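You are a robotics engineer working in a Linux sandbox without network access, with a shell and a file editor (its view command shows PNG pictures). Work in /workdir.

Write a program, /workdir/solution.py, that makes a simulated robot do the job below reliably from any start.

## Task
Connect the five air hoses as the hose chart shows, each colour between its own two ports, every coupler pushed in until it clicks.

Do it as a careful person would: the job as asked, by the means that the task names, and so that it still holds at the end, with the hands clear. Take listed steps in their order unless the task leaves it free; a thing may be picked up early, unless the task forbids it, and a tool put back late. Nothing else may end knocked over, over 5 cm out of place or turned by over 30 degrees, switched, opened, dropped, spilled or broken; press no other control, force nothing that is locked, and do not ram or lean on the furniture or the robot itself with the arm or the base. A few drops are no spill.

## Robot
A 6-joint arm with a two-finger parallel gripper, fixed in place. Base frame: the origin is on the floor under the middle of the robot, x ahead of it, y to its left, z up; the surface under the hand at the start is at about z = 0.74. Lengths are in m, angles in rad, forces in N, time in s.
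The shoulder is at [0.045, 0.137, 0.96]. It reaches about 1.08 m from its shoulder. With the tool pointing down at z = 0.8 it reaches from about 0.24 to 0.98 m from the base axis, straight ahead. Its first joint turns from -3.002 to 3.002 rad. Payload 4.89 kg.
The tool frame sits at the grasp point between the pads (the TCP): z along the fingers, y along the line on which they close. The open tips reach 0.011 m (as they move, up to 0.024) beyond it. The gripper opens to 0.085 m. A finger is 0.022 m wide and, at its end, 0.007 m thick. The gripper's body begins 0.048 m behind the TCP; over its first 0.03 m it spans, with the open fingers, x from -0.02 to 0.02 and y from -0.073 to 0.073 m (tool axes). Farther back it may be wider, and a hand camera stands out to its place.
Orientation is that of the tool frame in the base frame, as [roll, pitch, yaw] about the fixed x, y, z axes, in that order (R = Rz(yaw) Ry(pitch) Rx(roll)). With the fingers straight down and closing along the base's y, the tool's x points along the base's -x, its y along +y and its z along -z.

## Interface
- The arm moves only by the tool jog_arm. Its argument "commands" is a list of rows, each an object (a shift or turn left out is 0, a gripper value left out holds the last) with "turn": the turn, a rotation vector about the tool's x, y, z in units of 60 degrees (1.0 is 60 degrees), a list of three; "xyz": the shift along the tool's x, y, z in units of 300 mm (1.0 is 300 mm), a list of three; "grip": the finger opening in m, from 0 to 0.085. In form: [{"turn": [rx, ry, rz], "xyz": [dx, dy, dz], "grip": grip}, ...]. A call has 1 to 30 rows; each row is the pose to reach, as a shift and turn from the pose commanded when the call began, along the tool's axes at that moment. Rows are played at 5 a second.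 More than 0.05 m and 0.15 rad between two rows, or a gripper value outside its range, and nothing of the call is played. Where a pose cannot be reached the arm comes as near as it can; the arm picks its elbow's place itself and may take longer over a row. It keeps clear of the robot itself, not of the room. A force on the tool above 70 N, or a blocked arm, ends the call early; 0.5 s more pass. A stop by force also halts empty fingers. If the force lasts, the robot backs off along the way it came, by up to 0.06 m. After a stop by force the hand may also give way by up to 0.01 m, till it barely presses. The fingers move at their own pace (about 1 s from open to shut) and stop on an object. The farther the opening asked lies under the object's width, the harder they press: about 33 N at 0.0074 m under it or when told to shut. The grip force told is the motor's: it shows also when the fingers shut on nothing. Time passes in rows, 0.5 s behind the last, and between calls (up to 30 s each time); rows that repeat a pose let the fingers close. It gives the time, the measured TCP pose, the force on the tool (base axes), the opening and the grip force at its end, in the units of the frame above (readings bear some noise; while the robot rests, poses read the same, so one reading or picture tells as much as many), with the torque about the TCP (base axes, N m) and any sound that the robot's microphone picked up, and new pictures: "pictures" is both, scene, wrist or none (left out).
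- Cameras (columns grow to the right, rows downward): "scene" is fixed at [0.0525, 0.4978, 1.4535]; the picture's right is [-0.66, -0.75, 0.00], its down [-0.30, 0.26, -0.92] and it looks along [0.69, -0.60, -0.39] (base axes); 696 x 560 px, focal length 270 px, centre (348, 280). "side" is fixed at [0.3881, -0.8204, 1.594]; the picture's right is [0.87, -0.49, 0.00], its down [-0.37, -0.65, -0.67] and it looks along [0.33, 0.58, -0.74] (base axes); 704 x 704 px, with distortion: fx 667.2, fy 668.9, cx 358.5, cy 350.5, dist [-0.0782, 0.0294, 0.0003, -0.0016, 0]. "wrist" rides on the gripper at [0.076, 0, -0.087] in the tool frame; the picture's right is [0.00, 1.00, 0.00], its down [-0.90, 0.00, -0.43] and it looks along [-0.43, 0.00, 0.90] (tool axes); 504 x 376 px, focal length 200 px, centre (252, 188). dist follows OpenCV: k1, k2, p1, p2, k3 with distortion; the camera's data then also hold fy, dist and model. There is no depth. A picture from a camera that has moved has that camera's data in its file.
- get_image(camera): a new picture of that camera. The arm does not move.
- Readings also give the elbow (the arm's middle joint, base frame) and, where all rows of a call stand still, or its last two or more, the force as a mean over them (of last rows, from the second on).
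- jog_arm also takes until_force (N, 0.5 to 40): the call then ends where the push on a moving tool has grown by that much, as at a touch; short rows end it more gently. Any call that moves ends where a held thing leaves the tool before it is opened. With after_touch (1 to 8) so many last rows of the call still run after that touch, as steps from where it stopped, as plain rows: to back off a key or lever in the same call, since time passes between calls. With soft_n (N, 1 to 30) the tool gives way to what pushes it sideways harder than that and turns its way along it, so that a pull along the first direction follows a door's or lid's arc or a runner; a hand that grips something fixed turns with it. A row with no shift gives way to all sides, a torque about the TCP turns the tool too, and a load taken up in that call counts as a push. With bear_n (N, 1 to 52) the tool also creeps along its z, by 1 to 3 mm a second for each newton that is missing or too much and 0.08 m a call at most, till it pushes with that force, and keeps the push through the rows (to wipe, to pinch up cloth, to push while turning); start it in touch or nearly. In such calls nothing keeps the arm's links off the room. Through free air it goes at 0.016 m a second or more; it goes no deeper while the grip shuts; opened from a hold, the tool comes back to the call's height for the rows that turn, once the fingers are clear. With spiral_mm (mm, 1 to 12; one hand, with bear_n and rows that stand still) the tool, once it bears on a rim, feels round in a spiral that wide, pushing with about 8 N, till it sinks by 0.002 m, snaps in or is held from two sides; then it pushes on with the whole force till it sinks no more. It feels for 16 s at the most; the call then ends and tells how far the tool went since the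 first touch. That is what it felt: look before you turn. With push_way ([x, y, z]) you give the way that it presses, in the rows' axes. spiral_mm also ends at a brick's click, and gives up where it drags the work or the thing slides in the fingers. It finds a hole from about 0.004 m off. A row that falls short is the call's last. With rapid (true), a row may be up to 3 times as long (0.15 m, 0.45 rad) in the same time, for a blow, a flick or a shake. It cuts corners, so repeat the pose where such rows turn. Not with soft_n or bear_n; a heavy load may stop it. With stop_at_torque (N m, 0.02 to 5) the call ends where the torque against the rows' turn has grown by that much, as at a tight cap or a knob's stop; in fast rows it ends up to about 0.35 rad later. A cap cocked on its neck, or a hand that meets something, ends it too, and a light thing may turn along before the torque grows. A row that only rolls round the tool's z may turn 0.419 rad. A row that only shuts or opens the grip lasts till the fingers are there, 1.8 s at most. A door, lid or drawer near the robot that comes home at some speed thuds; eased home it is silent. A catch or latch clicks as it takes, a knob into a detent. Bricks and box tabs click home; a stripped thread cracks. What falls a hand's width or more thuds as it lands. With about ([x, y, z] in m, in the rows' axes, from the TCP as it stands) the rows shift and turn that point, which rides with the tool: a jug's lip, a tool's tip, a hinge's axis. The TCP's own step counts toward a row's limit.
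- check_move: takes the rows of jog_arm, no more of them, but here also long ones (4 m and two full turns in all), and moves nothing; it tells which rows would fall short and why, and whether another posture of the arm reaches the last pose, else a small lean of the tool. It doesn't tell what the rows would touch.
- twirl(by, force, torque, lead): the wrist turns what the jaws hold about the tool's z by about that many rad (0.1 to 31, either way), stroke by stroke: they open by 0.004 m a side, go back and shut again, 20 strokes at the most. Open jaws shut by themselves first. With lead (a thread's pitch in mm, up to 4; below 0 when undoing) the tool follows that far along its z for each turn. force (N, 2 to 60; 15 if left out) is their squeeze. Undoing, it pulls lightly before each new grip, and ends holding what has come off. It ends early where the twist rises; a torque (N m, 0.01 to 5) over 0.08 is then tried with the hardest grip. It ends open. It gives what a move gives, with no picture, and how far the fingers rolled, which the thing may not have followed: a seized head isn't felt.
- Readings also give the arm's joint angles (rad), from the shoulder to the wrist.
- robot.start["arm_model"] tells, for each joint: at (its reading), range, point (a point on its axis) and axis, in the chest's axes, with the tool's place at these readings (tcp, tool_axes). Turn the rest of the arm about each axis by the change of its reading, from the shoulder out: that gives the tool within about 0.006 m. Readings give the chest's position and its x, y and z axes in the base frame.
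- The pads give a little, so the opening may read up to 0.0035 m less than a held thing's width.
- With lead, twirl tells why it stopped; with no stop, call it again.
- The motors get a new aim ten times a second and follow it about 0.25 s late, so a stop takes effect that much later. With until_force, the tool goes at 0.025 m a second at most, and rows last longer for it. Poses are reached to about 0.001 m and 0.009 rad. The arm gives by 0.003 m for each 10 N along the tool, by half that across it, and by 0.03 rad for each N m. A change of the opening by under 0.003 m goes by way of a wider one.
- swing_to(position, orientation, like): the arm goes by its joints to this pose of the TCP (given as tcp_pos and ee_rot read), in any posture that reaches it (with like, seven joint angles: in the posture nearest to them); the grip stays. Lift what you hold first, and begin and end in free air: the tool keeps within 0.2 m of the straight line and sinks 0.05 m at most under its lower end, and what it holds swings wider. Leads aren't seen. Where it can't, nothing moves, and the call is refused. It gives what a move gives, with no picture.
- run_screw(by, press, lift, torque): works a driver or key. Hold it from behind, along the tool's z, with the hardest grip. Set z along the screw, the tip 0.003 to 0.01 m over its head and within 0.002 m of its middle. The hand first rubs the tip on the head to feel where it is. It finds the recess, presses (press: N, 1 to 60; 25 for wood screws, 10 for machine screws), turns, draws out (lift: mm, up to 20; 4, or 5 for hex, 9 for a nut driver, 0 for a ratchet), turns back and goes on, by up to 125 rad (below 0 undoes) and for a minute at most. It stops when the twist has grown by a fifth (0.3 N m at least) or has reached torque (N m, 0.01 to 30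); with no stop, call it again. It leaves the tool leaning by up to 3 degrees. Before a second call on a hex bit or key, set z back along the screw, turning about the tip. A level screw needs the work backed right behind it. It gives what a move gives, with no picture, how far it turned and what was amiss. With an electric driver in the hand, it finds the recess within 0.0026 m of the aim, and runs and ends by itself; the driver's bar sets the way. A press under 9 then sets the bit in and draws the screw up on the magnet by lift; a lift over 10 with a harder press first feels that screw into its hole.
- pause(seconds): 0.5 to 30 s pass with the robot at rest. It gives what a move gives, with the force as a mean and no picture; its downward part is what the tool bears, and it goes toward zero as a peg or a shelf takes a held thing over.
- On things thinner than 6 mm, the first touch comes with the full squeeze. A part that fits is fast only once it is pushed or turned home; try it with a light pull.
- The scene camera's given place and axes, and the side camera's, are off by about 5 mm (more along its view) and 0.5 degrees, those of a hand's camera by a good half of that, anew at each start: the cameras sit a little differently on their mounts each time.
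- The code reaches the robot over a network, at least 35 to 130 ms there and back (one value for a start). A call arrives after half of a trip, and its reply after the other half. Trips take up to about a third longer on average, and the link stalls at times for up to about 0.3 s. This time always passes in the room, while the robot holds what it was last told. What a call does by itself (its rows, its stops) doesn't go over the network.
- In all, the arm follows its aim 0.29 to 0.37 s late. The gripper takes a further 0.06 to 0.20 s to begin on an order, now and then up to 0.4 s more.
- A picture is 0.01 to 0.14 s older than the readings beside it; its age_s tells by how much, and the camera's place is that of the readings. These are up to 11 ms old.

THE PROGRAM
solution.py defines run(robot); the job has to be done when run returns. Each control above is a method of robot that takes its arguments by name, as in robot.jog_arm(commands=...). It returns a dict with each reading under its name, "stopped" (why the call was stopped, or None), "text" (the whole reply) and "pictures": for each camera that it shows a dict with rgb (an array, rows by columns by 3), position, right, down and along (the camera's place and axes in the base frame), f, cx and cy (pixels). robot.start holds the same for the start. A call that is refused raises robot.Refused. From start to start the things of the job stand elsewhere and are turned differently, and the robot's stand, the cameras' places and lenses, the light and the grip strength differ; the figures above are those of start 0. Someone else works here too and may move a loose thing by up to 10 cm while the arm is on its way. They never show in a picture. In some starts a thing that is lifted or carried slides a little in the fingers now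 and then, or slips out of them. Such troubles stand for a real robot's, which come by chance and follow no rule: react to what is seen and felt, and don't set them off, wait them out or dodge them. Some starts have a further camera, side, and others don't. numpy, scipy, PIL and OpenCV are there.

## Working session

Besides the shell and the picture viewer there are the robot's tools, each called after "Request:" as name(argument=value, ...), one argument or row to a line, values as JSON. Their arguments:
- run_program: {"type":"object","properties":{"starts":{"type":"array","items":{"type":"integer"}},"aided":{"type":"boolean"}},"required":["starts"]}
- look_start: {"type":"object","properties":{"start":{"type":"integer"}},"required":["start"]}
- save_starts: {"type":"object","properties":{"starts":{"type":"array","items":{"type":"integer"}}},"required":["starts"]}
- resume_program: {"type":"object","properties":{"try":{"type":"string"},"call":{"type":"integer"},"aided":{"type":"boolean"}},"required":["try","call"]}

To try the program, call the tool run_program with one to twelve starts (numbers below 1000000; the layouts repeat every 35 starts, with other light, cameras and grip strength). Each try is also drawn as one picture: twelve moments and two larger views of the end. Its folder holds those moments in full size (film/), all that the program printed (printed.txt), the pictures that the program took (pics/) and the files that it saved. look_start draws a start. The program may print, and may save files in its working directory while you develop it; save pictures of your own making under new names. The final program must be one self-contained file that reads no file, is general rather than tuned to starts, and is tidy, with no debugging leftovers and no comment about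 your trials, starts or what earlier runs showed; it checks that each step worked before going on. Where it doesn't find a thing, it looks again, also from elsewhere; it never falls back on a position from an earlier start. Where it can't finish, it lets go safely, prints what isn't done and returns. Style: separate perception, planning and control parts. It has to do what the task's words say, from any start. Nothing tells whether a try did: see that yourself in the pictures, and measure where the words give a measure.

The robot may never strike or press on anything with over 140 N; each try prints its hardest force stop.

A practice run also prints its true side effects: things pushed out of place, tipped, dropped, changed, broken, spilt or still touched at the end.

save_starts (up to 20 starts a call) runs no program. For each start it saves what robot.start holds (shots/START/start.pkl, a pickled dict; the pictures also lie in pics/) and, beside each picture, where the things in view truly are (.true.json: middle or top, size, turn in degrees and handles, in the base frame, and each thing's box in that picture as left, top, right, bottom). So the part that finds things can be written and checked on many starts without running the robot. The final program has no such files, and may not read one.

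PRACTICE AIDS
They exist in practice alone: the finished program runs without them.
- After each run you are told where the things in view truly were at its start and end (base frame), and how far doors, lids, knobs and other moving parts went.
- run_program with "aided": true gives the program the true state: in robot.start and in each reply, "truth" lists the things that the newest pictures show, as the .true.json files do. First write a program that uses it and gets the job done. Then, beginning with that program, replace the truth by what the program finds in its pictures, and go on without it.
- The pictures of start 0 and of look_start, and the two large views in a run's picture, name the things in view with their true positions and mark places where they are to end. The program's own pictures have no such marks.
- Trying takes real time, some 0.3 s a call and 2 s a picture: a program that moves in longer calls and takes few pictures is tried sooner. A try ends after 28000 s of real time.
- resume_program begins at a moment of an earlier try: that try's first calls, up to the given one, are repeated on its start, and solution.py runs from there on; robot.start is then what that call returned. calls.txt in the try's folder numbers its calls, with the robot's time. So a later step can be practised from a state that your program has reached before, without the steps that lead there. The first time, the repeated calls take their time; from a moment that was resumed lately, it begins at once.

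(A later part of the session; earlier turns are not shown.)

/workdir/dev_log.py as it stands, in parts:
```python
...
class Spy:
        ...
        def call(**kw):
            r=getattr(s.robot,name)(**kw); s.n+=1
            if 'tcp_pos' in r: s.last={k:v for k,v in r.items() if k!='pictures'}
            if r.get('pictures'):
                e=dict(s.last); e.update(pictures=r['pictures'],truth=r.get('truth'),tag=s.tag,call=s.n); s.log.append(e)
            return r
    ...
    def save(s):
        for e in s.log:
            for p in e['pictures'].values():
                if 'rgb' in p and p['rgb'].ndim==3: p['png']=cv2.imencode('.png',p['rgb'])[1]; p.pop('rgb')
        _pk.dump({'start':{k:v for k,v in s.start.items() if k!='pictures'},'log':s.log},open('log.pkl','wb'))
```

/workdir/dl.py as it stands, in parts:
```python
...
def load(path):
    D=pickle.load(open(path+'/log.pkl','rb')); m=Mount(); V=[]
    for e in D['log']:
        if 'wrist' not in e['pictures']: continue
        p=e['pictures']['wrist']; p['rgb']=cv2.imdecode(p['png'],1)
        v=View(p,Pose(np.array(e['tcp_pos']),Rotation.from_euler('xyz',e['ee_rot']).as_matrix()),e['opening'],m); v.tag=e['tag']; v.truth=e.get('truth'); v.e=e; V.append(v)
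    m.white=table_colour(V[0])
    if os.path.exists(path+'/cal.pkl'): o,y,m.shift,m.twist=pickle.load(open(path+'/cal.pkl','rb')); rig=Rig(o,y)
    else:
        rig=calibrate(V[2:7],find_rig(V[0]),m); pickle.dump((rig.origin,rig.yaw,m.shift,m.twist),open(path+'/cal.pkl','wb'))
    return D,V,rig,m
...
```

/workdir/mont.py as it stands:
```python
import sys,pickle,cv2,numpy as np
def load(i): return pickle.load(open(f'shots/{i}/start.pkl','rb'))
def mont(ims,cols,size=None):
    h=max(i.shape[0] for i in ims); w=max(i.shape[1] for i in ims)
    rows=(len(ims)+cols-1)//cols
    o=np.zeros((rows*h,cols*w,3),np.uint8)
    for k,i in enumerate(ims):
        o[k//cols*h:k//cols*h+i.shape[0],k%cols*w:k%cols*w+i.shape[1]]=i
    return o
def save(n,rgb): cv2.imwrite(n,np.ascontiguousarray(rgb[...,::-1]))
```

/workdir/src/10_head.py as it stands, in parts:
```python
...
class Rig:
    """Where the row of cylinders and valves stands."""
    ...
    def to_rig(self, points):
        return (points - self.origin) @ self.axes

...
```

Request:
run_program(
  starts=[105,107,110,111,112,115,117,120,132,135,136,138],
  aided=true,
)

```text
start 105: the program ran to its end; ended at 1045 s after 580 calls; force stops 0; side effects: none; picture: runs/009_start105/film.png
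truly, at the start (base frame, m): blue hose middle [0.662, -0.122, 0.744]; blue coupler middle [0.646, 0.031, 0.747], turned -174.0 degrees; blue coupler middle [0.677, -0.275, 0.747], turned -174.0 degrees; red hose middle [0.88, -0.179, 0.743]; red coupler middle [0.919, 0.026, 0.747], turned 165.0 degrees; red coupler middle [0.845, -0.385, 0.747], turned 169.0 degrees; yellow hose middle [0.828, -0.218, 0.743]; yellow coupler middle [0.833, 0.075, 0.747], turned 177.0 degrees; yellow coupler middle [0.82, -0.512, 0.747], turned 177.0 degrees; green hose middle [0.592, -0.261, 0.744]; green coupler middle [0.553, -0.082, 0.747], turned -168.0 degrees; green coupler middle [0.628, -0.441, 0.747], turned -168.0 degrees; black hose middle [0.886, -0.42, 0.743]; black coupler middle [0.899, -0.222, 0.747], turned 174.0 degrees; black coupler middle [0.872, -0.618, 0.747], turned 175.0 degrees
truly, at the end (base frame, m): blue hose middle [0.736, -0.19, 0.888]; blue coupler middle [0.726, -0.15, 0.805], turned -4.0 degrees; blue coupler middle [0.727, -0.218, 0.805], turned 163.0 degrees; red hose middle [0.649, -0.096, 0.798]; red coupler middle [0.727, -0.041, 0.807], turned 1.0 degrees; red coupler middle [0.671, -0.252, 0.748], turned 58.0 degrees; yellow hose middle [0.783, -0.113, 0.872]; yellow coupler middle [0.727, 0.07, 0.805], turned 90.0 degrees; yellow coupler middle [0.727, -0.326, 0.805], turned 180.0 degrees; green hose middle [0.74, -0.371, 0.897]; green coupler middle [0.727, -0.29, 0.805], turned 1.0 degrees; green coupler middle [0.727, -0.435, 0.805], turned 137.0 degrees; black hose middle [0.744, -0.468, 0.897]; black coupler middle [0.727, -0.362, 0.805], turned -1.0 degrees; black coupler middle [0.727, -0.545, 0.805], turned 94.0 degrees

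start 107: the program ran to its end; ended at 1219 s after 677 calls; force stops 0; side effects: red hose a on the floor; red hose b on the floor; picture: runs/009_start107/film.png
truly, at the start (base frame, m): blue hose middle [0.581, -0.097, 0.744]; blue coupler middle [0.538, 0.05, 0.747], turned -164.0 degrees; blue coupler middle [0.623, -0.245, 0.747], turned -164.0 degrees; red hose middle [0.799, -0.157, 0.745]; red coupler middle [0.788, 0.051, 0.747], turned 179.0 degrees; red coupler middle [0.804, -0.365, 0.747], turned 168.0 degrees; yellow hose middle [0.785, -0.206, 0.743]; yellow coupler middle [0.841, 0.081, 0.747], turned 172.0 degrees; yellow coupler middle [0.723, -0.492, 0.747], turned 166.0 degrees; green hose middle [0.553, -0.214, 0.744]; green coupler middle [0.552, -0.03, 0.747], turned -179.0 degrees; green coupler middle [0.551, -0.397, 0.747], turned -180.0 degrees; black hose middle [0.834, -0.311, 0.743]; black coupler middle [0.841, -0.112, 0.747], turned 176.0 degrees; black coupler middle [0.826, -0.509, 0.747], turned 176.0 degrees
truly, at the end (base frame, m): blue hose middle [0.685, -0.09, 0.888]; blue coupler middle [0.676, -0.05, 0.805], turned 0.0 degrees; blue coupler middle [0.677, -0.118, 0.805], turned 165.0 degrees; red hose middle [0.496, 0.266, 0.005]; red coupler middle [0.299, 0.26, 0.007], turned -65.0 degrees; yellow hose middle [0.726, -0.047, 0.882]; yellow coupler middle [0.677, 0.17, 0.805], turned 0.0 degrees; yellow coupler middle [0.677, -0.226, 0.805], turned 90.0 degrees; green hose middle [0.688, -0.272, 0.897]; green coupler middle [0.677, -0.19, 0.805], turned 0.0 degrees; green coupler middle [0.677, -0.335, 0.805], turned 107.0 degrees; black hose middle [0.714, -0.368, 0.88]; black coupler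 middle [0.677, -0.262, 0.805], turned 1.0 degrees; black coupler middle [0.677, -0.445, 0.805], turned 90.0 degrees

start 110: the program ran to its end; ended at 1226 s after 645 calls; force stops 0; side effects: none; picture: runs/009_start110/film.png
truly, at the start (base frame, m): blue hose middle [0.626, -0.177, 0.744]; blue coupler middle [0.597, -0.026, 0.747], turned -169.0 degrees; blue coupler middle [0.654, -0.328, 0.747], turned -169.0 degrees; red hose middle [0.821, -0.088, 0.745]; red coupler middle [0.854, 0.117, 0.747], turned 165.0 degrees; red coupler middle [0.785, -0.294, 0.748], turned -101.0 degrees; yellow hose middle [0.803, -0.155, 0.743]; yellow coupler middle [0.809, 0.138, 0.747], turned 175.0 degrees; yellow coupler middle [0.795, -0.449, 0.747], turned 174.0 degrees; green hose middle [0.6, -0.357, 0.744]; green coupler middle [0.549, -0.181, 0.747], turned -164.0 degrees; green coupler middle [0.65, -0.534, 0.747], turned -164.0 degrees; black hose middle [0.932, -0.187, 0.746]; black coupler middle [0.885, 0.005, 0.747], turned 178.0 degrees; black coupler middle [0.992, -0.374, 0.748], turned -76.0 degrees
truly, at the end (base frame, m): blue hose middle [0.734, -0.122, 0.887]; blue coupler middle [0.726, -0.1, 0.805], turned 18.0 degrees; blue coupler middle [0.727, -0.168, 0.805], turned -177.0 degrees; red hose middle [0.744, -0.111, 0.897]; red coupler middle [0.727, 0.01, 0.805], turned -1.0 degrees; red coupler middle [0.727, -0.204, 0.805], turned 85.0 degrees; yellow hose middle [0.796, -0.076, 0.843]; yellow coupler middle [0.728, 0.12, 0.805], turned 0.0 degrees; yellow coupler middle [0.727, -0.276, 0.805], turned 177.0 degrees; green hose middle [0.738, -0.32, 0.898]; green coupler middle [0.727, -0.24, 0.805],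 turned 0.0 degrees; green coupler middle [0.727, -0.385, 0.805], turned 154.0 degrees; black hose middle [0.817, -0.278, 0.884]; black coupler middle [0.727, -0.312, 0.806], turned -5.0 degrees; black coupler middle [0.863, -0.245, 0.777], turned 164.0 degrees
Not done: the black hose is not connected to LIFT B.

start 111: the program ran to its end; ended at 657 s after 336 calls; force stops 0; side effects: none; picture: runs/009_start111/film.png
truly, at the start (base frame, m): blue hose middle [0.425, -0.186, 0.744]; blue coupler middle [0.439, -0.033, 0.747], turned 175.0 degrees; blue coupler middle [0.41, -0.338, 0.747], turned 175.0 degrees; red hose middle [0.718, -0.184, 0.751]; red coupler middle [0.735, 0.023, 0.747], turned 173.0 degrees; red coupler middle [0.722, -0.392, 0.747], turned 1.0 degrees; yellow hose middle [0.706, -0.238, 0.744]; yellow coupler middle [0.675, 0.048, 0.747], turned 173.0 degrees; yellow coupler middle [0.788, -0.518, 0.747], turned 12.0 degrees; green hose middle [0.475, -0.264, 0.744]; green coupler middle [0.538, -0.092, 0.747], turned 160.0 degrees; green coupler middle [0.411, -0.436, 0.747], turned 160.0 degrees; black hose middle [0.689, -0.329, 0.747]; black coupler middle [0.753, -0.141, 0.747], turned -25.0 degrees; black coupler middle [0.645, -0.523, 0.747], turned 174.0 degrees
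truly, at the end (base frame, m): blue hose middle [0.425, -0.186, 0.744]; blue coupler middle [0.439, -0.033, 0.747], turned 175.0 degrees; blue coupler middle [0.41, -0.338, 0.747], turned 175.0 degrees; red hose middle [0.622, -0.059, 0.812]; red coupler middle [0.694, 0.12, 0.749], turned -134.0 degrees; red coupler middle [0.577, -0.204, 0.805], turned -89.0 degrees; yellow hose middle [0.706, -0.238, 0.744]; yellow coupler middle [0.667, 0.049, 0.747], turned 175.0 degrees; yellow coupler middle [0.788, -0.518, 0.747], turned 12.0 degrees; green hose middle [0.475, -0.264, 0.744]; green coupler middle [0.538, -0.092, 0.747], turned 160.0 degrees; green coupler middle [0.411, -0.436, 0.747], turned 160.0 degrees; black hose middle [0.689, -0.329, 0.747]; black coupler middle [0.753, -0.142, 0.747], turned -25.0 degrees; black coupler middle [0.645, -0.523, 0.747], turned 174.0 degrees; hose chart middle [0.931, -0.164, 0.873], turned -102.0 degrees
ABORT

start 112: the program ran to its end; ended at 591 s after 263 calls; force stops 0; side effects: none; picture: runs/009_start112/film.png
truly, at the start (base frame, m): blue hose middle [0.467, -0.095, 0.744]; blue coupler middle [0.413, 0.048, 0.747], turned -162.0 degrees; blue coupler middle [0.528, -0.236, 0.747], turned -156.0 degrees; red hose middle [0.703, -0.099, 0.743]; red coupler middle [0.721, 0.109, 0.747], turned 172.0 degrees; red coupler middle [0.683, -0.306, 0.747], turned 173.0 degrees; yellow hose middle [0.675, -0.326, 0.743]; yellow coupler middle [0.66, -0.033, 0.747], turned -179.0 degrees; yellow coupler middle [0.687, -0.619, 0.747], turned -179.0 degrees; green hose middle [0.474, -0.212, 0.745]; green coupler middle [0.506, -0.033, 0.748], turned -108.0 degrees; green coupler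 middle [0.484, -0.393, 0.747], turned -173.0 degrees; black hose middle [0.729, -0.328, 0.743]; black coupler middle [0.74, -0.13, 0.747], turned 175.0 degrees; black coupler middle [0.717, -0.527, 0.747], turned 175.0 degrees
truly, at the end (base frame, m): blue hose middle [0.467, -0.095, 0.744]; blue coupler middle [0.413, 0.048, 0.747], turned -162.0 degrees; blue coupler middle [0.528, -0.236, 0.747], turned -156.0 degrees; red hose middle [0.619, -0.127, 0.811]; red coupler middle [0.577, 0.01, 0.805], turned -1.0 degrees; red coupler middle [0.7, -0.297, 0.747], turned -145.0 degrees; yellow hose middle [0.673, -0.326, 0.743]; yellow coupler middle [0.66, -0.033, 0.747], turned 177.0 degrees; yellow coupler middle [0.687, -0.619, 0.748], turned 108.0 degrees; green hose middle [0.474, -0.212, 0.745]; green coupler middle [0.506, -0.033, 0.748], turned -108.0 degrees; green coupler middle [0.484, -0.393, 0.747], turned -173.0 degrees; black hose middle [0.576, -0.437, 0.822]; black coupler middle [0.577, -0.312, 0.805], turned 0.0 degrees; black coupler middle [0.672, -0.544, 0.75], turned -108.0 degrees; hose chart middle [0.931, -0.147, 0.873], turned -96.0 degrees
CRASH

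start 115: the program ran to its end; ended at 541 s after 280 calls; force stops 0; side effects: none; picture: runs/009_start115/film.png
truly, at the start (base frame, m): blue hose middle [0.678, -0.136, 0.744]; blue coupler middle [0.633, 0.01, 0.747], turned -162.0 degrees; blue coupler middle [0.72, -0.284, 0.747], turned -166.0 degrees; red hose middle [0.943, -0.129, 0.747]; red coupler middle [0.89, 0.072, 0.747], turned -168.0 degrees; red coupler middle [1.038, -0.311, 0.748], turned 37.0 degrees; yellow hose middle [0.928, -0.207, 0.743]; yellow coupler middle [0.987, 0.079, 0.747], turned 166.0 degrees; yellow coupler middle [0.887, -0.497, 0.747], turned 174.0 degrees; green hose middle [0.722, -0.361, 0.744]; green coupler middle [0.737, -0.179, 0.747], turned 178.0 degrees; green coupler middle [0.729, -0.543, 0.747], turned -167.0 degrees; black hose middle [0.849, -0.247, 0.744]; black coupler middle [0.873, -0.051, 0.747], turned 163.0 degrees; black coupler middle [0.851, -0.445, 0.747], turned -178.0 degrees
truly, at the end (base frame, m): blue hose middle [0.678, -0.136, 0.744]; blue coupler middle [0.633, 0.01, 0.747], turned -162.0 degrees; blue coupler middle [0.72, -0.284, 0.747], turned -166.0 degrees; red hose middle [0.914, -0.02, 0.869]; red coupler middle [0.778, 0.06, 0.806], turned -46.0 degrees; red coupler middle [0.996, -0.097, 0.874], turned 123.0 degrees; yellow hose middle [0.908, -0.196, 0.743]; yellow coupler middle [0.966, 0.09, 0.747], turned 159.0 degrees; yellow coupler middle [0.888, -0.487, 0.747], turned 174.0 degrees; green hose middle [0.722, -0.361, 0.744]; green coupler middle [0.737, -0.179, 0.747], turned 178.0 degrees; green coupler middle [0.729, -0.543, 0.747], turned -167.0 degrees; black hose middle [0.787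, -0.315, 0.835]; black coupler middle [0.881, -0.2, 0.752], turned -55.0 degrees; black coupler middle [0.777, -0.445, 0.805], turned 180.0 degrees; hose chart middle [1.213, -0.031, 0.816], turned -137.0 degrees
ABORT

start 117: the program ran to its end; ended at 1089 s after 586 calls; force stops 0; side effects: none; picture: runs/009_start117/film.png
truly, at the start (base frame, m): blue hose middle [0.641, -0.239, 0.744]; blue coupler middle [0.623, -0.086, 0.747], turned -173.0 degrees; blue coupler middle [0.658, -0.391, 0.747], turned -173.0 degrees; red hose middle [0.84, -0.155, 0.745]; red coupler middle [0.861, 0.052, 0.747], turned 117.0 degrees; red coupler middle [0.792, -0.357, 0.748], turned -173.0 degrees; yellow hose middle [0.832, -0.264, 0.743]; yellow coupler middle [0.822, 0.029, 0.747], turned 177.0 degrees; yellow coupler middle [0.84, -0.558, 0.747], turned 178.0 degrees; green hose middle [0.586, -0.353, 0.744]; green coupler middle [0.617, -0.172, 0.747], turned 170.0 degrees; green coupler middle [0.553, -0.534, 0.747], turned 170.0 degrees; black hose middle [0.81, -0.424, 0.743]; black coupler middle [0.783, -0.227, 0.747], turned -178.0 degrees; black coupler middle [0.835, -0.621, 0.747], turned -175.0 degrees
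truly, at the end (base frame, m): blue hose middle [0.735, -0.19, 0.888]; blue coupler middle [0.726, -0.15, 0.805], turned 0.0 degrees; blue coupler middle [0.727, -0.218, 0.805], turned 171.0 degrees; red hose middle [0.745, -0.157, 0.9]; red coupler middle [0.727, -0.04, 0.805], turned 0.0 degrees; red coupler middle [0.727, -0.254, 0.805], turned 92.0 degrees; yellow hose middle [0.78, -0.145, 0.882]; yellow coupler middle [0.727, 0.07, 0.805], turned 0.0 degrees; yellow coupler middle [0.728, -0.326, 0.806], turned 90.0 degrees; green hose middle [0.741, -0.371, 0.898]; green coupler middle [0.727, -0.29, 0.805], turned 0.0 degrees; green coupler middle [0.727, -0.435, 0.806], turned 146.0 degrees; black hose middle [0.812, -0.424, 0.744]; black coupler middle [0.784, -0.227, 0.747], turned -174.0 degrees; black coupler middle [0.835, -0.621, 0.747], turned -176.0 degrees
Not done: the black hose is not connected to VALVE 4.
Not done: the black hose is not connected to LIFT B.

start 120: the program ran to its end; ended at 976 s after 440 calls; force stops 0; side effects: none; picture: runs/009_start120/film.png
truly, at the start (base frame, m): blue hose middle [0.593, -0.229, 0.744]; blue coupler middle [0.618, -0.078, 0.747], turned 171.0 degrees; blue coupler middle [0.566, -0.381, 0.747], turned 171.0 degrees; red hose middle [0.849, -0.133, 0.745]; red coupler middle [0.867, 0.073, 0.747], turned 160.0 degrees; red coupler middle [0.868, -0.339, 0.747], turned -159.0 degrees; yellow hose middle [0.808, -0.328, 0.743]; yellow coupler middle [0.895, -0.05, 0.747], turned 152.0 degrees; yellow coupler middle [0.747, -0.614, 0.747], turned 164.0 degrees; green hose middle [0.635, -0.415, 0.744]; green coupler middle [0.624, -0.232, 0.747], turned -177.0 degrees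; green coupler middle [0.643, -0.598, 0.747], turned -177.0 degrees; black hose middle [0.899, -0.281, 0.746]; black coupler middle [0.945, -0.089, 0.747], turned -12.0 degrees; black coupler middle [0.846, -0.472, 0.747], turned 165.0 degrees
truly, at the end (base frame, m): blue hose middle [0.593, -0.229, 0.744]; blue coupler middle [0.618, -0.078, 0.747], turned 171.0 degrees; blue coupler middle [0.566, -0.381, 0.747], turned 171.0 degrees; red hose middle [0.745, -0.158, 0.9]; red coupler middle [0.727, -0.04, 0.805], turned 0.0 degrees; red coupler middle [0.727, -0.254, 0.805], turned 90.0 degrees; yellow hose middle [0.773, -0.146, 0.887]; yellow coupler middle [0.727, 0.07, 0.805], turned 3.0 degrees; yellow coupler middle [0.727, -0.326, 0.807], turned 91.0 degrees; green hose middle [0.635, -0.415, 0.744]; green coupler middle [0.624, -0.232, 0.747], turned -177.0 degrees; green coupler middle [0.643, -0.598, 0.747], turned -177.0 degrees; black hose middle [0.838, -0.465, 0.884]; black coupler middle [0.916, -0.411, 0.797], turned 89.0 degrees; black coupler middle [0.727, -0.545, 0.805], turned 135.0 degrees; hose chart middle [1.107, -0.361, 0.816], turned -14.0 degrees
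ABORT

start 132: the program ran to its end; ended at 1141 s after 613 calls; force stops 0; side effects: none; picture: runs/009_start132/film.png
truly, at the start (base frame, m): blue hose middle [0.654, -0.248, 0.744]; blue coupler middle [0.647, -0.095, 0.747], turned -177.0 degrees; blue coupler middle [0.661, -0.402, 0.747], turned -177.0 degrees; red hose middle [0.87, -0.199, 0.745]; red coupler middle [0.888, 0.008, 0.747], turned 172.0 degrees; red coupler middle [0.846, -0.406, 0.752], turned -157.0 degrees; yellow hose middle [0.829, -0.225, 0.743]; yellow coupler middle [0.849, 0.066, 0.747], turned 178.0 degrees; yellow coupler middle [0.799, -0.516, 0.747], turned -174.0 degrees; green hose middle [0.566, -0.348, 0.744]; green coupler middle [0.54, -0.166, 0.747], turned -173.0 degrees; green coupler middle [0.59, -0.53, 0.747], turned -173.0 degrees; black hose middle [0.822, -0.314, 0.745]; black coupler middle [0.763, -0.124, 0.747], turned -163.0 degrees; black coupler middle [0.886, -0.501, 0.747], turned -166.0 degrees
truly, at the end (base frame, m): blue hose middle [0.731, -0.19, 0.889]; blue coupler middle [0.726, -0.15, 0.805], turned -3.0 degrees; blue coupler middle [0.727, -0.218, 0.805], turned -180.0 degrees; red hose middle [0.705, -0.12, 0.853]; red coupler middle [0.727, -0.04, 0.805], turned -1.0 degrees; red coupler middle [0.728, -0.254, 0.805], turned 91.0 degrees; yellow hose middle [0.781, -0.112, 0.874]; yellow coupler middle [0.727, 0.07, 0.805], turned 90.0 degrees; yellow coupler middle [0.727, -0.326, 0.805], turned 177.0 degrees; green hose middle [0.736, -0.372, 0.898]; green coupler middle [0.727, -0.29, 0.805], turned 0.0 degrees; green coupler middle [0.727, -0.435, 0.805], turned 100.0 degrees; black hose middle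 [0.732, -0.445, 0.865]; black coupler middle [0.727, -0.362, 0.807], turned 89.0 degrees; black coupler middle [0.785, -0.521, 0.751], turned 88.0 degrees

start 135: the program ran to its end; ended at 805 s after 387 calls; force stops 0; side effects: none; picture: runs/009_start135/film.png
truly, at the start (base frame, m): blue hose middle [0.566, -0.12, 0.744]; blue coupler middle [0.539, 0.031, 0.747], turned -169.0 degrees; blue coupler middle [0.593, -0.271, 0.747], turned -169.0 degrees; red hose middle [0.817, -0.133, 0.743]; red coupler middle [0.814, 0.076, 0.747], turned 174.0 degrees; red coupler middle [0.831, -0.341, 0.747], turned -179.0 degrees; yellow hose middle [0.766, -0.267, 0.746]; yellow coupler middle [0.76, 0.022, 0.747], turned 177.0 degrees; yellow coupler middle [0.834, -0.549, 0.747], turned 16.0 degrees; green hose middle [0.616, -0.226, 0.744]; green coupler middle [0.618, -0.043, 0.747], turned 179.0 degrees; green coupler middle [0.612, -0.41, 0.747], turned 179.0 degrees; black hose middle [0.757, -0.334, 0.754]; black coupler middle [0.687, -0.163, 0.803], turned 125.0 degrees; black coupler middle [0.791, -0.527, 0.747], turned -87.0 degrees
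truly, at the end (base frame, m): blue hose middle [0.566, -0.12, 0.744]; blue coupler middle [0.539, 0.031, 0.747], turned -169.0 degrees; blue coupler middle [0.593, -0.271, 0.747], turned -169.0 degrees; red hose middle [0.697, -0.036, 0.9]; red coupler middle [0.677, 0.06, 0.805], turned 90.0 degrees; red coupler middle [0.678, -0.154, 0.805], turned -180.0 degrees; yellow hose middle [0.782, -0.289, 0.747]; yellow coupler middle [0.776, -0.01, 0.747], turned 171.0 degrees; yellow coupler middle [0.936, -0.501, 0.747], turned 65.0 degrees; green hose middle [0.616, -0.226, 0.744]; green coupler middle [0.618, -0.043, 0.747], turned 179.0 degrees; green coupler middle [0.612, -0.41, 0.747], turned 179.0 degrees; black hose middle [0.724, -0.33, 0.795]; black coupler middle [0.732, -0.155, 0.747], turned 0.0 degrees; black coupler middle [0.677, -0.445, 0.805], turned -180.0 degrees; hose chart middle [0.978, -0.168, 0.873], turned -94.0 degrees
ABORT

start 136: the program ran to its end; ended at 1211 s after 623 calls; force stops 0; side effects: none; picture: runs/009_start136/film.png
truly, at the start (base frame, m): blue hose middle [0.658, -0.153, 0.744]; blue coupler middle [0.654, 0.0, 0.747], turned -178.0 degrees; blue coupler middle [0.662, -0.307, 0.747], turned -178.0 degrees; red hose middle [0.875, -0.139, 0.743]; red coupler middle [0.9, 0.068, 0.747], turned 171.0 degrees; red coupler middle [0.85, -0.346, 0.747], turned 171.0 degrees; yellow hose middle [0.826, -0.199, 0.743]; yellow coupler middle [0.839, 0.095, 0.747], turned 175.0 degrees; yellow coupler middle [0.81, -0.492, 0.747], turned 176.0 degrees; green hose middle [0.591, -0.353, 0.744]; green coupler middle [0.543, -0.175, 0.747], turned -165.0 degrees; green coupler middle [0.637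, -0.53, 0.747], turned -165.0 degrees; black hose middle [0.912, -0.235, 0.743]; black coupler middle [0.915, -0.037, 0.747], turned 177.0 degrees; black coupler middle [0.907, -0.434, 0.747], turned 177.0 degrees
truly, at the end (base frame, m): blue hose middle [0.736, -0.19, 0.888]; blue coupler middle [0.726, -0.15, 0.805], turned -1.0 degrees; blue coupler middle [0.727, -0.218, 0.805], turned 178.0 degrees; red hose middle [0.769, -0.134, 0.881]; red coupler middle [0.727, -0.04, 0.805], turned 124.0 degrees; red coupler middle [0.727, -0.254, 0.805], turned 180.0 degrees; yellow hose middle [0.788, -0.111, 0.842]; yellow coupler middle [0.727, 0.07, 0.805], turned 89.0 degrees; yellow coupler middle [0.728, -0.326, 0.805], turned 180.0 degrees; green hose middle [0.739, -0.372, 0.898]; green coupler middle [0.727, -0.29, 0.805], turned 0.0 degrees; green coupler middle [0.727, -0.435, 0.805], turned 122.0 degrees; black hose middle [0.749, -0.44, 0.893]; black coupler middle [0.727, -0.362, 0.805], turned 44.0 degrees; black coupler middle [0.727, -0.545, 0.805], turned -178.0 degrees

start 138: the program ran to its end; ended at 630 s after 342 calls; force stops 0; side effects: none; picture: runs/009_start138/film.png
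truly, at the start (base frame, m): blue hose middle [0.633, -0.115, 0.746]; blue coupler middle [0.62, 0.038, 0.747], turned 179.0 degrees; blue coupler middle [0.645, -0.268, 0.748], turned -88.0 degrees; red hose middle [0.933, -0.098, 0.743]; red coupler middle [0.954, 0.109, 0.747], turned 172.0 degrees; red coupler middle [0.91, -0.306, 0.747], turned 172.0 degrees; yellow hose middle [0.892, -0.296, 0.743]; yellow coupler middle [0.856, -0.005, 0.747], turned -177.0 degrees; yellow coupler middle [0.926, -0.587, 0.747], turned -176.0 degrees; green hose middle [0.636, -0.194, 0.744]; green coupler middle [0.665, -0.014, 0.747], turned 173.0 degrees; green coupler middle [0.603, -0.375, 0.747], turned 172.0 degrees; black hose middle [0.854, -0.378, 0.744]; black coupler middle [0.866, -0.18, 0.747], turned 174.0 degrees; black coupler middle [0.836, -0.576, 0.747], turned 173.0 degrees
truly, at the end (base frame, m): blue hose middle [0.633, -0.115, 0.746]; blue coupler middle [0.62, 0.038, 0.747], turned 179.0 degrees; blue coupler middle [0.645, -0.268, 0.748], turned -88.0 degrees; red hose middle [0.777, -0.12, 0.852]; red coupler middle [0.777, 0.009, 0.806], turned 45.0 degrees; red coupler middle [0.853, -0.22, 0.751], turned 123.0 degrees; yellow hose middle [0.834, -0.093, 0.788]; yellow coupler middle [0.777, 0.12, 0.805], turned -1.0 degrees; yellow coupler middle [0.9, -0.363, 0.747], turned -165.0 degrees; green hose middle [0.636, -0.194, 0.744]; green coupler middle [0.665, -0.014, 0.747], turned 173.0 degrees; green coupler middle [0.603, -0.375, 0.747], turned 172.0 degrees; black hose middle [0.859, -0.381, 0.743]; black coupler middle [0.877, -0.183, 0.747], turned 171.0 degrees; black coupler middle [0.835, -0.578, 0.747], turned 171.0 degrees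; hose chart middle [1.138, -0.213, 0.873], turned -84.0 degrees
ABORT
```

```bash
cd /workdir && cat > ev.py <<'E'
# ev.py RUNDIR... : compact event list
import sys,re
for d in sys.argv[1:]:
    out=[]
    for l in open(d+'/log.txt'):
        w=l.split()
        if len(w)<3: continue
        if w[2]=='bring': m=re.search(r'C\((\w+) .*?\) (\d) (L|None)',l); out.append(f"{m[1][:3]}{m[2]}{'F' if m[3]=='L' else ''}@{w[0]}")
        elif w[2]=='recover': out.append(f"[{w[0]} {l.split('[',1)[1].split(']')[0][-28:]}]")
        elif w[2]=='FOLLOW': out.append('SPIRAL' if 'spiral_mm' in l else 'STOP')
        elif w[2]=='real': out.append(f't={w[1]} real={float(w[3]):.0f}')
        elif 'Error' in l: out.append(l.strip()[:100])
    print(d.split('start')[1],' '.join(out))
E
python3 ev.py runs/009_*
```

```text
105 red1F@77 red4@116 bla7F@187 bla9@228 yel6F@302 yel0@343 gre5F@414 gre8@454 blu2F@526 blu3@565 t=1045 real=2254
107 red4F@77 red1@118 SPIRAL [142 the coupler did not click in] red1@193 SPIRAL bla7F@266 bla9@305 [348 no coupler can be gripped] yel0F@405 yel6@444 blu2F@513 blu3@550 gre5F@621 gre8@660 t=1219 real=2413
110 red1F@77 red4@117 bla7F@188 [216 is not where it was expected] [244 no coupler can be gripped] [272 no coupler can be gripped] [300 no coupler can be gripped] yel6F@358 yel0@400 gre5F@472 gre8@514 blu3F@585 blu2@627 t=1226 real=2391
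111 red4F@77 [119 there is no way to the port] [173 there is no way to the port] [227 there is no way to the port] [281 there is no way to the port] [335 there is no way to the port] t=656 real=1555
112 bla7F@77 [107 is not where it was expected] [135 no coupler can be gripped] [163 no coupler can be gripped] [191 no coupler can be gripped] red1F@247 ValueError: need at least one array to concatenate t=581 real=1552
115 red1F@77 [107 is not where it was expected] [135 no coupler can be gripped] [163 no coupler can be gripped] [191 no coupler can be gripped] bla9F@247 SPIRAL [279 is not where it was expected] t=540 real=1365
117 red1F@77 red4@118 SPIRAL [158 no coupler can be gripped] [186 no coupler can be gripped] [214 no coupler can be gripped] [242 no coupler can be gripped] yel0F@299 yel6@341 gre5F@413 gre8@454 blu2F@526 blu3@568 t=1089 real=2289
120 red1F@76 red4@118 bla9F@189 [219 is not where it was expected] [247 no coupler can be gripped] [275 no coupler can be gripped] [303 no coupler can be gripped] yel0F@360 yel6@402 [439 the coupler did not click in] t=976 real=2228
132 red1F@77 red4@118 [162 no coupler can be gripped] bla9F@218 bla7@260 yel6F@334 yel0@374 gre5F@445 gre8@487 blu2F@559 blu3@597 t=1141 real=2372
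135 red4F@75 SPIRAL red1@113 bla9F@184 [214 ere is no way to the coupler] [257 ere is no way to the coupler] [300 ere is no way to the coupler] [343 ere is no way to the coupler] [386 ere is no way to the coupler] t=805 real=1902
136 red4F@77 red1@119 bla9F@187 bla7@229 [286 is not where it was expected] yel6F@344 yel0@385 gre5F@456 gre8@496 blu2F@568 SPIRAL blu3@606 t=1211 real=2437
138 red4F@77 red1@119 [160 no coupler can be gripped] [188 no coupler can be gripped] [216 no coupler can be gripped] [244 no coupler can be gripped] yel0F@300 [341  did not shut on the coupler] t=630 real=1550
```

```bash
cd /workdir && cat > tr.py <<'E'
# tr.py RUN colour : true coupler middles (rig mm) whenever they change
from dl import *
D=pickle.load(open(sys.argv[1]+'/log.pkl','rb')); o,y,_,_=pickle.load(open(sys.argv[1]+'/cal.pkl','rb')); rig=Rig(o,y)
lo,hi=(int(sys.argv[3]),int(sys.argv[4])) if len(sys.argv)>3 else (0,1e9)
last=None
for e in D['log']:
    T=e.get('truth') or []
    if not lo<=e['call']<=hi: continue
    if sys.argv[2]=='chart': c=[np.r_[rig.to_rig(np.array(t['centre']))*1e3] for t in T if 'chart' in t['name']]; n=1
    else: c=sorted([rig.to_rig(np.array(t['centre']))*1e3 for t in T if t['name']==sys.argv[2]+' coupler'],key=lambda p:p[0]); n=2
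    if len(c)==n:
        c=np.array(c)
        if last is None or np.abs(c-last).max()>1.5: print(e['call'],e['tag'],c.round().astype(int).tolist()); last=c
E
python3 tr.py runs/009_start105 red 110 999; echo; python3 tr.py runs/009_start132 black 220 999; echo; python3 tr.py runs/009_start107 red 110 400;  echo; python3 tr.py runs/009_start115 chart; python3 tr.py runs/009_start120 chart
```

```text
111 held_set_grip [[109, 0, 65], [407, 140, 7]]
113 held_pick [[109, 0, 65], [407, 140, 38]]
115 carry [[109, 0, 65], [324, 0, 95]]
129 held_plug [[109, 0, 65], [323, 0, 65]]
500 inspect [[109, 0, 65], [321, 0, 65]]
506 inspect [[107, -2, 66], [184, -165, 8]]
509 inspect [[108, -1, 67], [238, -199, 9]]
512 pick [[108, -1, 67], [261, -215, 7]]
518 held_set_grip [[108, -1, 67], [263, -217, 7]]
522 carry [[110, 0, 67], [354, -136, 289]]
525 carry [[109, 0, 67], [246, 17, 91]]
537 held_plug [[109, 0, 67], [242, 23, 63]]
542 inspect [[110, 0, 67], [322, -56, 8]]

220 check_hold [[340, 127, 10], [612, 0, 95]]
232 held_plug [[329, 131, 9], [616, 0, 65]]
257 held_pick [[330, 130, 37], [616, 0, 65]]
259 carry [[431, 1, 97], [616, 0, 65]]
274 held_plug [[433, 1, 66], [616, 0, 65]]
329 carry [[433, 0, 67], [592, 58, 11]]

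113 held_set_grip [[-10, 74, 8], [325, 1, 65]]
115 held_pick [[-8, 76, 39], [325, 1, 65]]
117 carry [[109, 0, 95], [325, 1, 65]]
130 held_set_grip [[111, 0, 70], [325, 1, 65]]
139 held_plug [[111, 0, 68], [325, 1, 65]]
190 held_pick [[111, 1, 99], [325, 1, 65]]
192 carry [[110, 2, 94], [174, -110, 8]]
208 held_plug [[111, -1, 66], [174, -108, 8]]
213 survey [[-89, -378, -733], [-19, 3, -732]]

6  [[219, 313, 133]]
73 carry [[236, 448, 135]]
76 carry [[259, 400, 76]]
90 held_plug [[259, 396, 76]]
101 inspect [[241, 417, 76]]
276 inspect [[200, 434, 76]]
6  [[444, 328, 133]]
183 held_pick [[446, 328, 133]]
185 carry [[388, 404, 76]]
188 carry [[413, 362, 76]]
202 held_plug [[417, 357, 76]]
207 inspect [[430, 380, 76]]
```

```bash
cd /workdir
cat > cr.py <<'E'
# cr.py cols RUN:cam:call[,call..] ... -> v/a.png   (nearest picture of that camera at or after the call)
from dl import *
ims=[]; C={}
for a in sys.argv[2:]:
    r,cam,calls=a.split(':'); import glob; r=glob.glob(f'runs/*{r}')[-1] if '_' in r else sorted(glob.glob(f'runs/*_start{r}'))[-1]
    if r not in C: C={r:pickle.load(open(r+'/log.pkl','rb'))}
    for c in calls.split(','):
        e=next((e for e in C[r]['log'] if cam in e['pictures'] and e['call']>=int(c)),None)
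        if e is None: continue
        im=cv2.imdecode(e['pictures'][cam]['png'],1)
        if cam=='side': im=np.ascontiguousarray(im[170:546,120:624])
        cv2.putText(im,f"{r.split('start')[1]} {e['call']} {e['tag']}",(5,20),0,.6,(255,0,255),2); ims.append(im)
save('v/a.png',mont(ims,int(sys.argv[1])))
E
python3 cr.py 3 105:wrist:497,500,503,506 105:side:454,522 132:side:260,329,333 && grep -E "^(49[0-9]|50[0-9]) " runs/009_start105/log.txt | cut -c1-200
```

```text
497 901 free_couplers  -> [C(blue [364.2 -48.7   7.5] [0.99 0.11 0.  ] 0.75) C(blue [ 20.3 -83.6   7.5] [-0.99 -0.11  0.  ] 0.71)] 
497 901 grasps C(blue [364.2 -48.7   7.5] [0.99 0.11 0.  ] 0.75) []
497 901 grasps C(blue [ 20.3 -83.6   7.5] [-0.99 -0.11  0.  ] 0.71) [G(0.45 w0.028 z[-0.5   0.01 -0.86] yz0.07) G(0.45 w0.028 z[-0.5   0.01 -0.86] yz0.07)]
497 901 lay  -> L(0.60 p2 [ 411.7 -113.4    3. ]) 
497 901 choose_first_end [] -> [blue C(blue [ 20.3 -83.6   7.5] [-0.99 -0.11  0.  ] 0.71)] 20s
509 933 free_couplers  -> [C(blue [ 20.  -82.6   7.5] [-1.   -0.09  0.  ] 0.84)] 
509 933 inspect [blue [0.6465 0.0244 0.7474] 0.200] -> [[V V V V] C(blue [ 20.  -82.6   7.5] [-1.   -0.09  0.  ] 0.84)] 10s
509 933 lay  -> L(0.60 p2 [ 411.7 -113.4    3. ]) 
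509 933 grasps C(blue [ 20.  -82.6   7.5] [-1.   -0.09  0.  ] 0.84) [G(0.46 w0.028 z[-0.5   0.02 -0.86] yz0.07) G(0.46 w0.028 z[-0.5   0.02 -0.86] yz0.07)]
```

View /workdir/v/a.png

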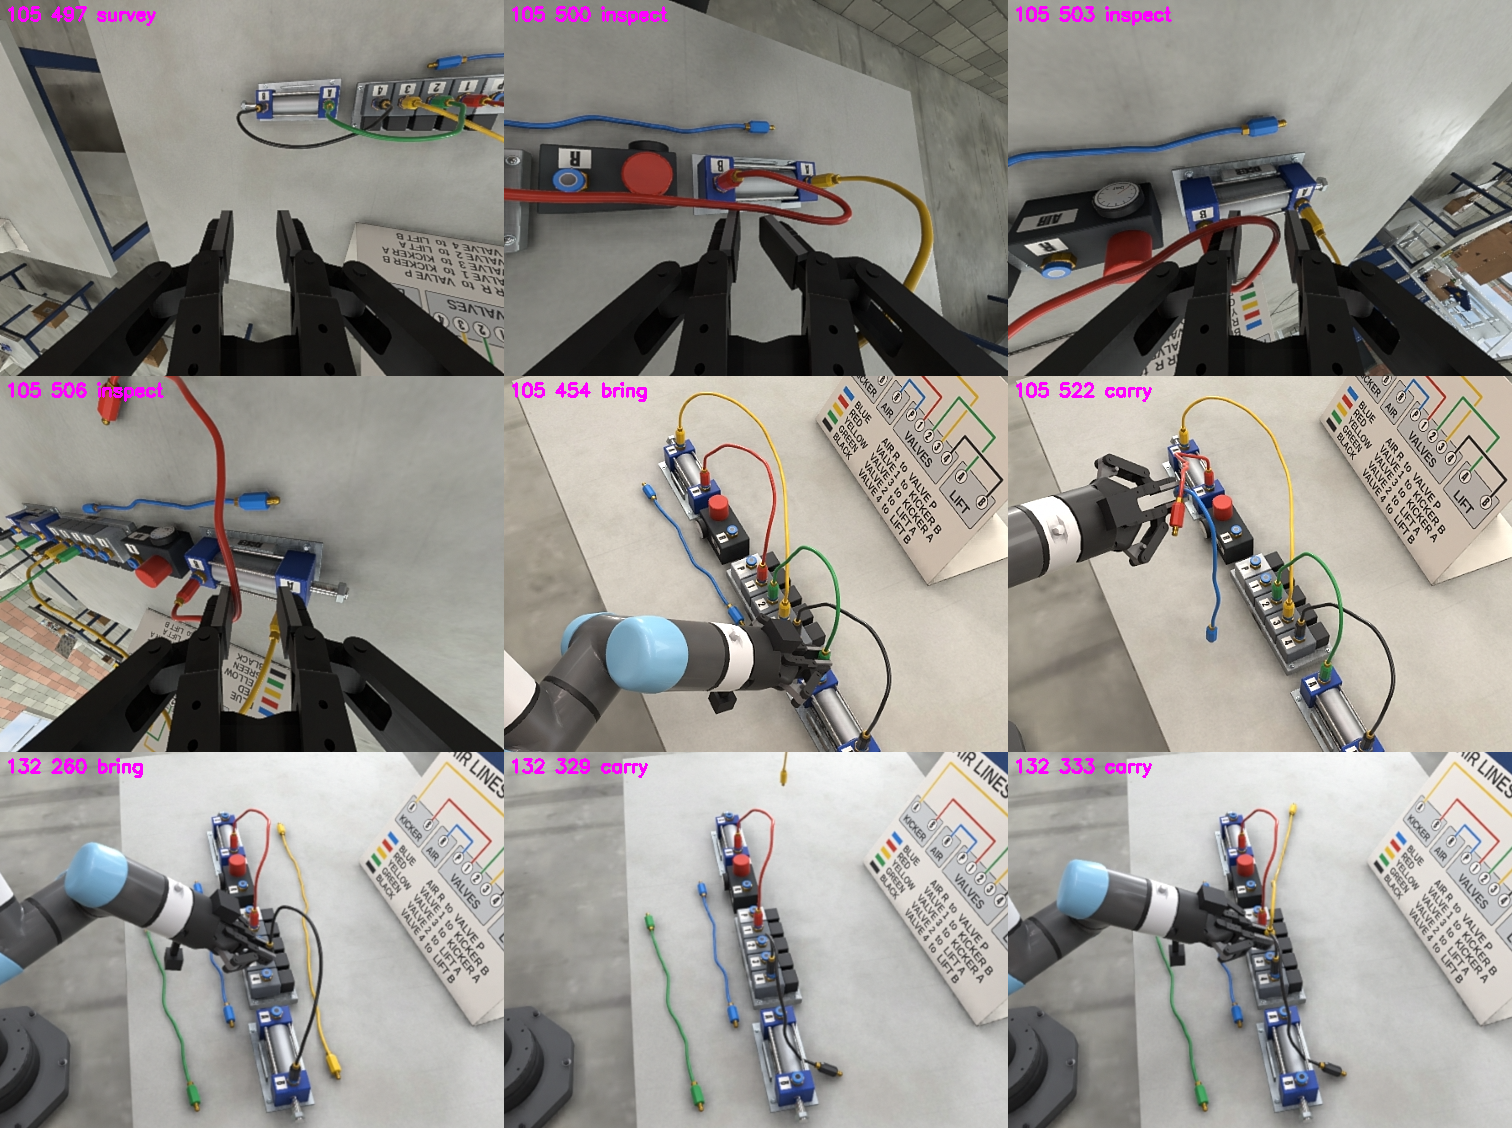

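```bash
cd /workdir && f(){ awk -v a=$2 -v b=$3 '$1>=a && $1<=b' runs/009_start$1/log.txt | grep -E "inspect|free_c|grasps|truth recover|route" | sed -e 's/  */ /g' | cut -c1-170 | head -$4; echo; }; f 110 205 245 5; f 112 100 136 5;  f 117 150 159 4; f 138 150 161 4; f 138 325 341 5; f 135 205 215 6; f 111 110 120 5; f 107 340 349 3; f 136 260 287 5; python3 cr.py 3 110:side:216 112:side:107 117:side:158 138:side:160,341 135:side:214 111:side:119 115:side:1 120:side:1
```

```text
215 417 free_couplers -> [] 
215 417 inspect [black [ 0.8567 -0.5835 0.7551] 0.200] -> [[V V V V] None] 9s
216 417 truth recover [C(black [431.2 -0.6 46.4] [-0.04 -0.04 -1. ] 1.00) C(black [449.6 153.9 17.5] [ 0.08 0.08 -0.99] 1.00)] tcp P([552.3 165.1 129.8])
243 470 free_couplers -> [] 7s
244 470 truth recover [C(black [432. 0.3 46.4] [ 0. 0. -1.] 1.00) C(black [365.8 137.1 17.4] [ 0.04 0.04 -1. ] 1.00)] tcp P([541.7 64.8 343.8])

104 226 free_couplers -> [] 
104 226 inspect [black [ 0.7261 -0.573 0.755 ] 0.200] -> [[V V V V] None] 13s
107 231 truth recover [C(black [432. 0.8 45.5] [ 0. 0. -1.] 1.00) C(black [667.3 115. 8.4] [ 0.17 0.98 -0.09] 1.00)] tcp P([628.1 176.6 164.2])
134 290 free_couplers -> [] 7s
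135 290 truth recover [C(black [432. 0.8 45.5] [ 0. 0. -1.] 1.00) C(black [667.3 115. 8.4] [ 0.17 0.98 -0.09] 1.00)] tcp P([592.8 120.4 330.9])

157 290 free_couplers -> [C(black [278.4 54.5 7.5] [-0.99 -0.13 0. ] 0.72) C(black [664.5 104.5 12.7] [-0.92 -0.2 0.35] 0.72)] 8s
157 290 grasps C(black [278.4 54.5 7.5] [-0.99 -0.13 0. ] 0.72) []
157 290 grasps C(black [664.5 104.5 12.7] [-0.92 -0.2 0.35] 0.72) []
158 290 truth recover [C(red [110.3 -1.6 45.4] [ 0. -0.04 -1. ] 1.00) C(red [323.7 -1.1 45.4] [-0.03 -0.02 -1. ] 1.00)] tcp P([549.8 55. 347.8])

159 280 free_couplers -> [C(black [669.5 59.7 11.6] [-0.92 -0.02 0.38] 0.66)] 5s
159 280 grasps C(black [669.5 59.7 11.6] [-0.92 -0.02 0.38] 0.66) []
160 280 truth recover [C(red [109.9 -0.9 45.5] [ 0. -0.04 -1. ] 1.00) C(red [323.9 -0.8 45.5] [ 0. -0.04 -1. ] 1.00)] tcp P([551.4 32.2 353.2])

328 603 free_couplers -> [C(yellow [441.6 111.8 7.5] [0.96 0.27 0. ] 0.97)] 4s
328 603 inspect [yellow [ 0.908 -0.3259 0.755 ] 0.200] -> [[V V V V] C(yellow [441.6 111.8 7.5] [0.96 0.27 0. ] 0.97)] 13s
328 603 grasps C(yellow [441.6 111.8 7.5] [0.96 0.27 0. ] 0.97) [G(2.20 w0.028 z[ 0.62 0.17 -0.77] yz0.00) G(2.31 w0.028 z[ 0.62 0.17 -0.77] yz0.00)]
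341 630 truth recover [C(yellow [-0.1 -1. 45.5] [ 0. 0. -1.] 1.00) C(yellow [501.7 127.1 7. ] [0.96 0.26 0. ] 1.00)] tcp P([381.7 95.4 61.9])

210 415 free_couplers -> [C(black [305.9 55.2 7.5] [-1. 0. 0.] 0.68)] 5s
210 415 inspect [black [ 0.8076 -0.1735 0.755 ] 0.200] -> [[V V V V] C(black [305.9 55.2 7.5] [-1. 0. 0.] 0.68)] 15s
210 415 grasps C(black [305.9 55.2 7.5] [-1. 0. 0.] 0.68) []
214 424 truth recover [C(black [305.6 54.3 7. ] [-1. -0. 0.] 1.00)] tcp P([342.2 198.2 162.7])

115 228 route [P([ 31.4 151.3 57.8]) P([110. -20.3 109.8])] None
119 232 truth recover [C(red [ 1.9 165.5 7.4] [-0.82 0.56 -0.04] 1.00) C(red [323. -0.4 45.8] [ 0. -0.04 -1. ] 1.00)] tcp P([ 55.4 135.8 91.9])

347 634 free_couplers -> [C(yellow [682. 43. 7.5] [ 0.98 -0.18 0. ] 0.97) C(yellow [ 80.5 163.6 35.1] [-0.69 -0.08 0.72] 0.96)] 3s
347 634 grasps C(yellow [682. 43. 7.5] [ 0.98 -0.18 0. ] 0.97) []
347 634 grasps C(yellow [ 80.5 163.6 35.1] [-0.69 -0.08 0.72] 0.96) []

271 545 free_couplers -> [C(yellow [-44.2 113.9 1.8] [-0.98 0.11 -0.19] 0.95) C(yellow [579.6 83.1 1.4] [ 0.97 0.01 -0.22] 0.90)] 3s
271 545 grasps C(yellow [-44.2 113.9 1.8] [-0.98 0.11 -0.19] 0.95) [G(0.22 w0.028 z[-0.32 0.04 -0.95] yz0.00) G(0.22 w0.028 z[-0.32 0.04 -0.95] yz0.00)]
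271 545 grasps C(yellow [579.6 83.1 1.4] [ 0.97 0.01 -0.22] 0.90) [G(0.14 w0.028 z[ 0.46 0.01 -0.89] yz0.00) G(0.15 w0.028 z[ 0.46 0.01 -0.89] yz0.00)]
283 580 free_couplers -> [] 
283 580 inspect [yellow [ 0.8099 -0.4848 0.7469] 0.200] -> [[V V V V] None] 9s
```

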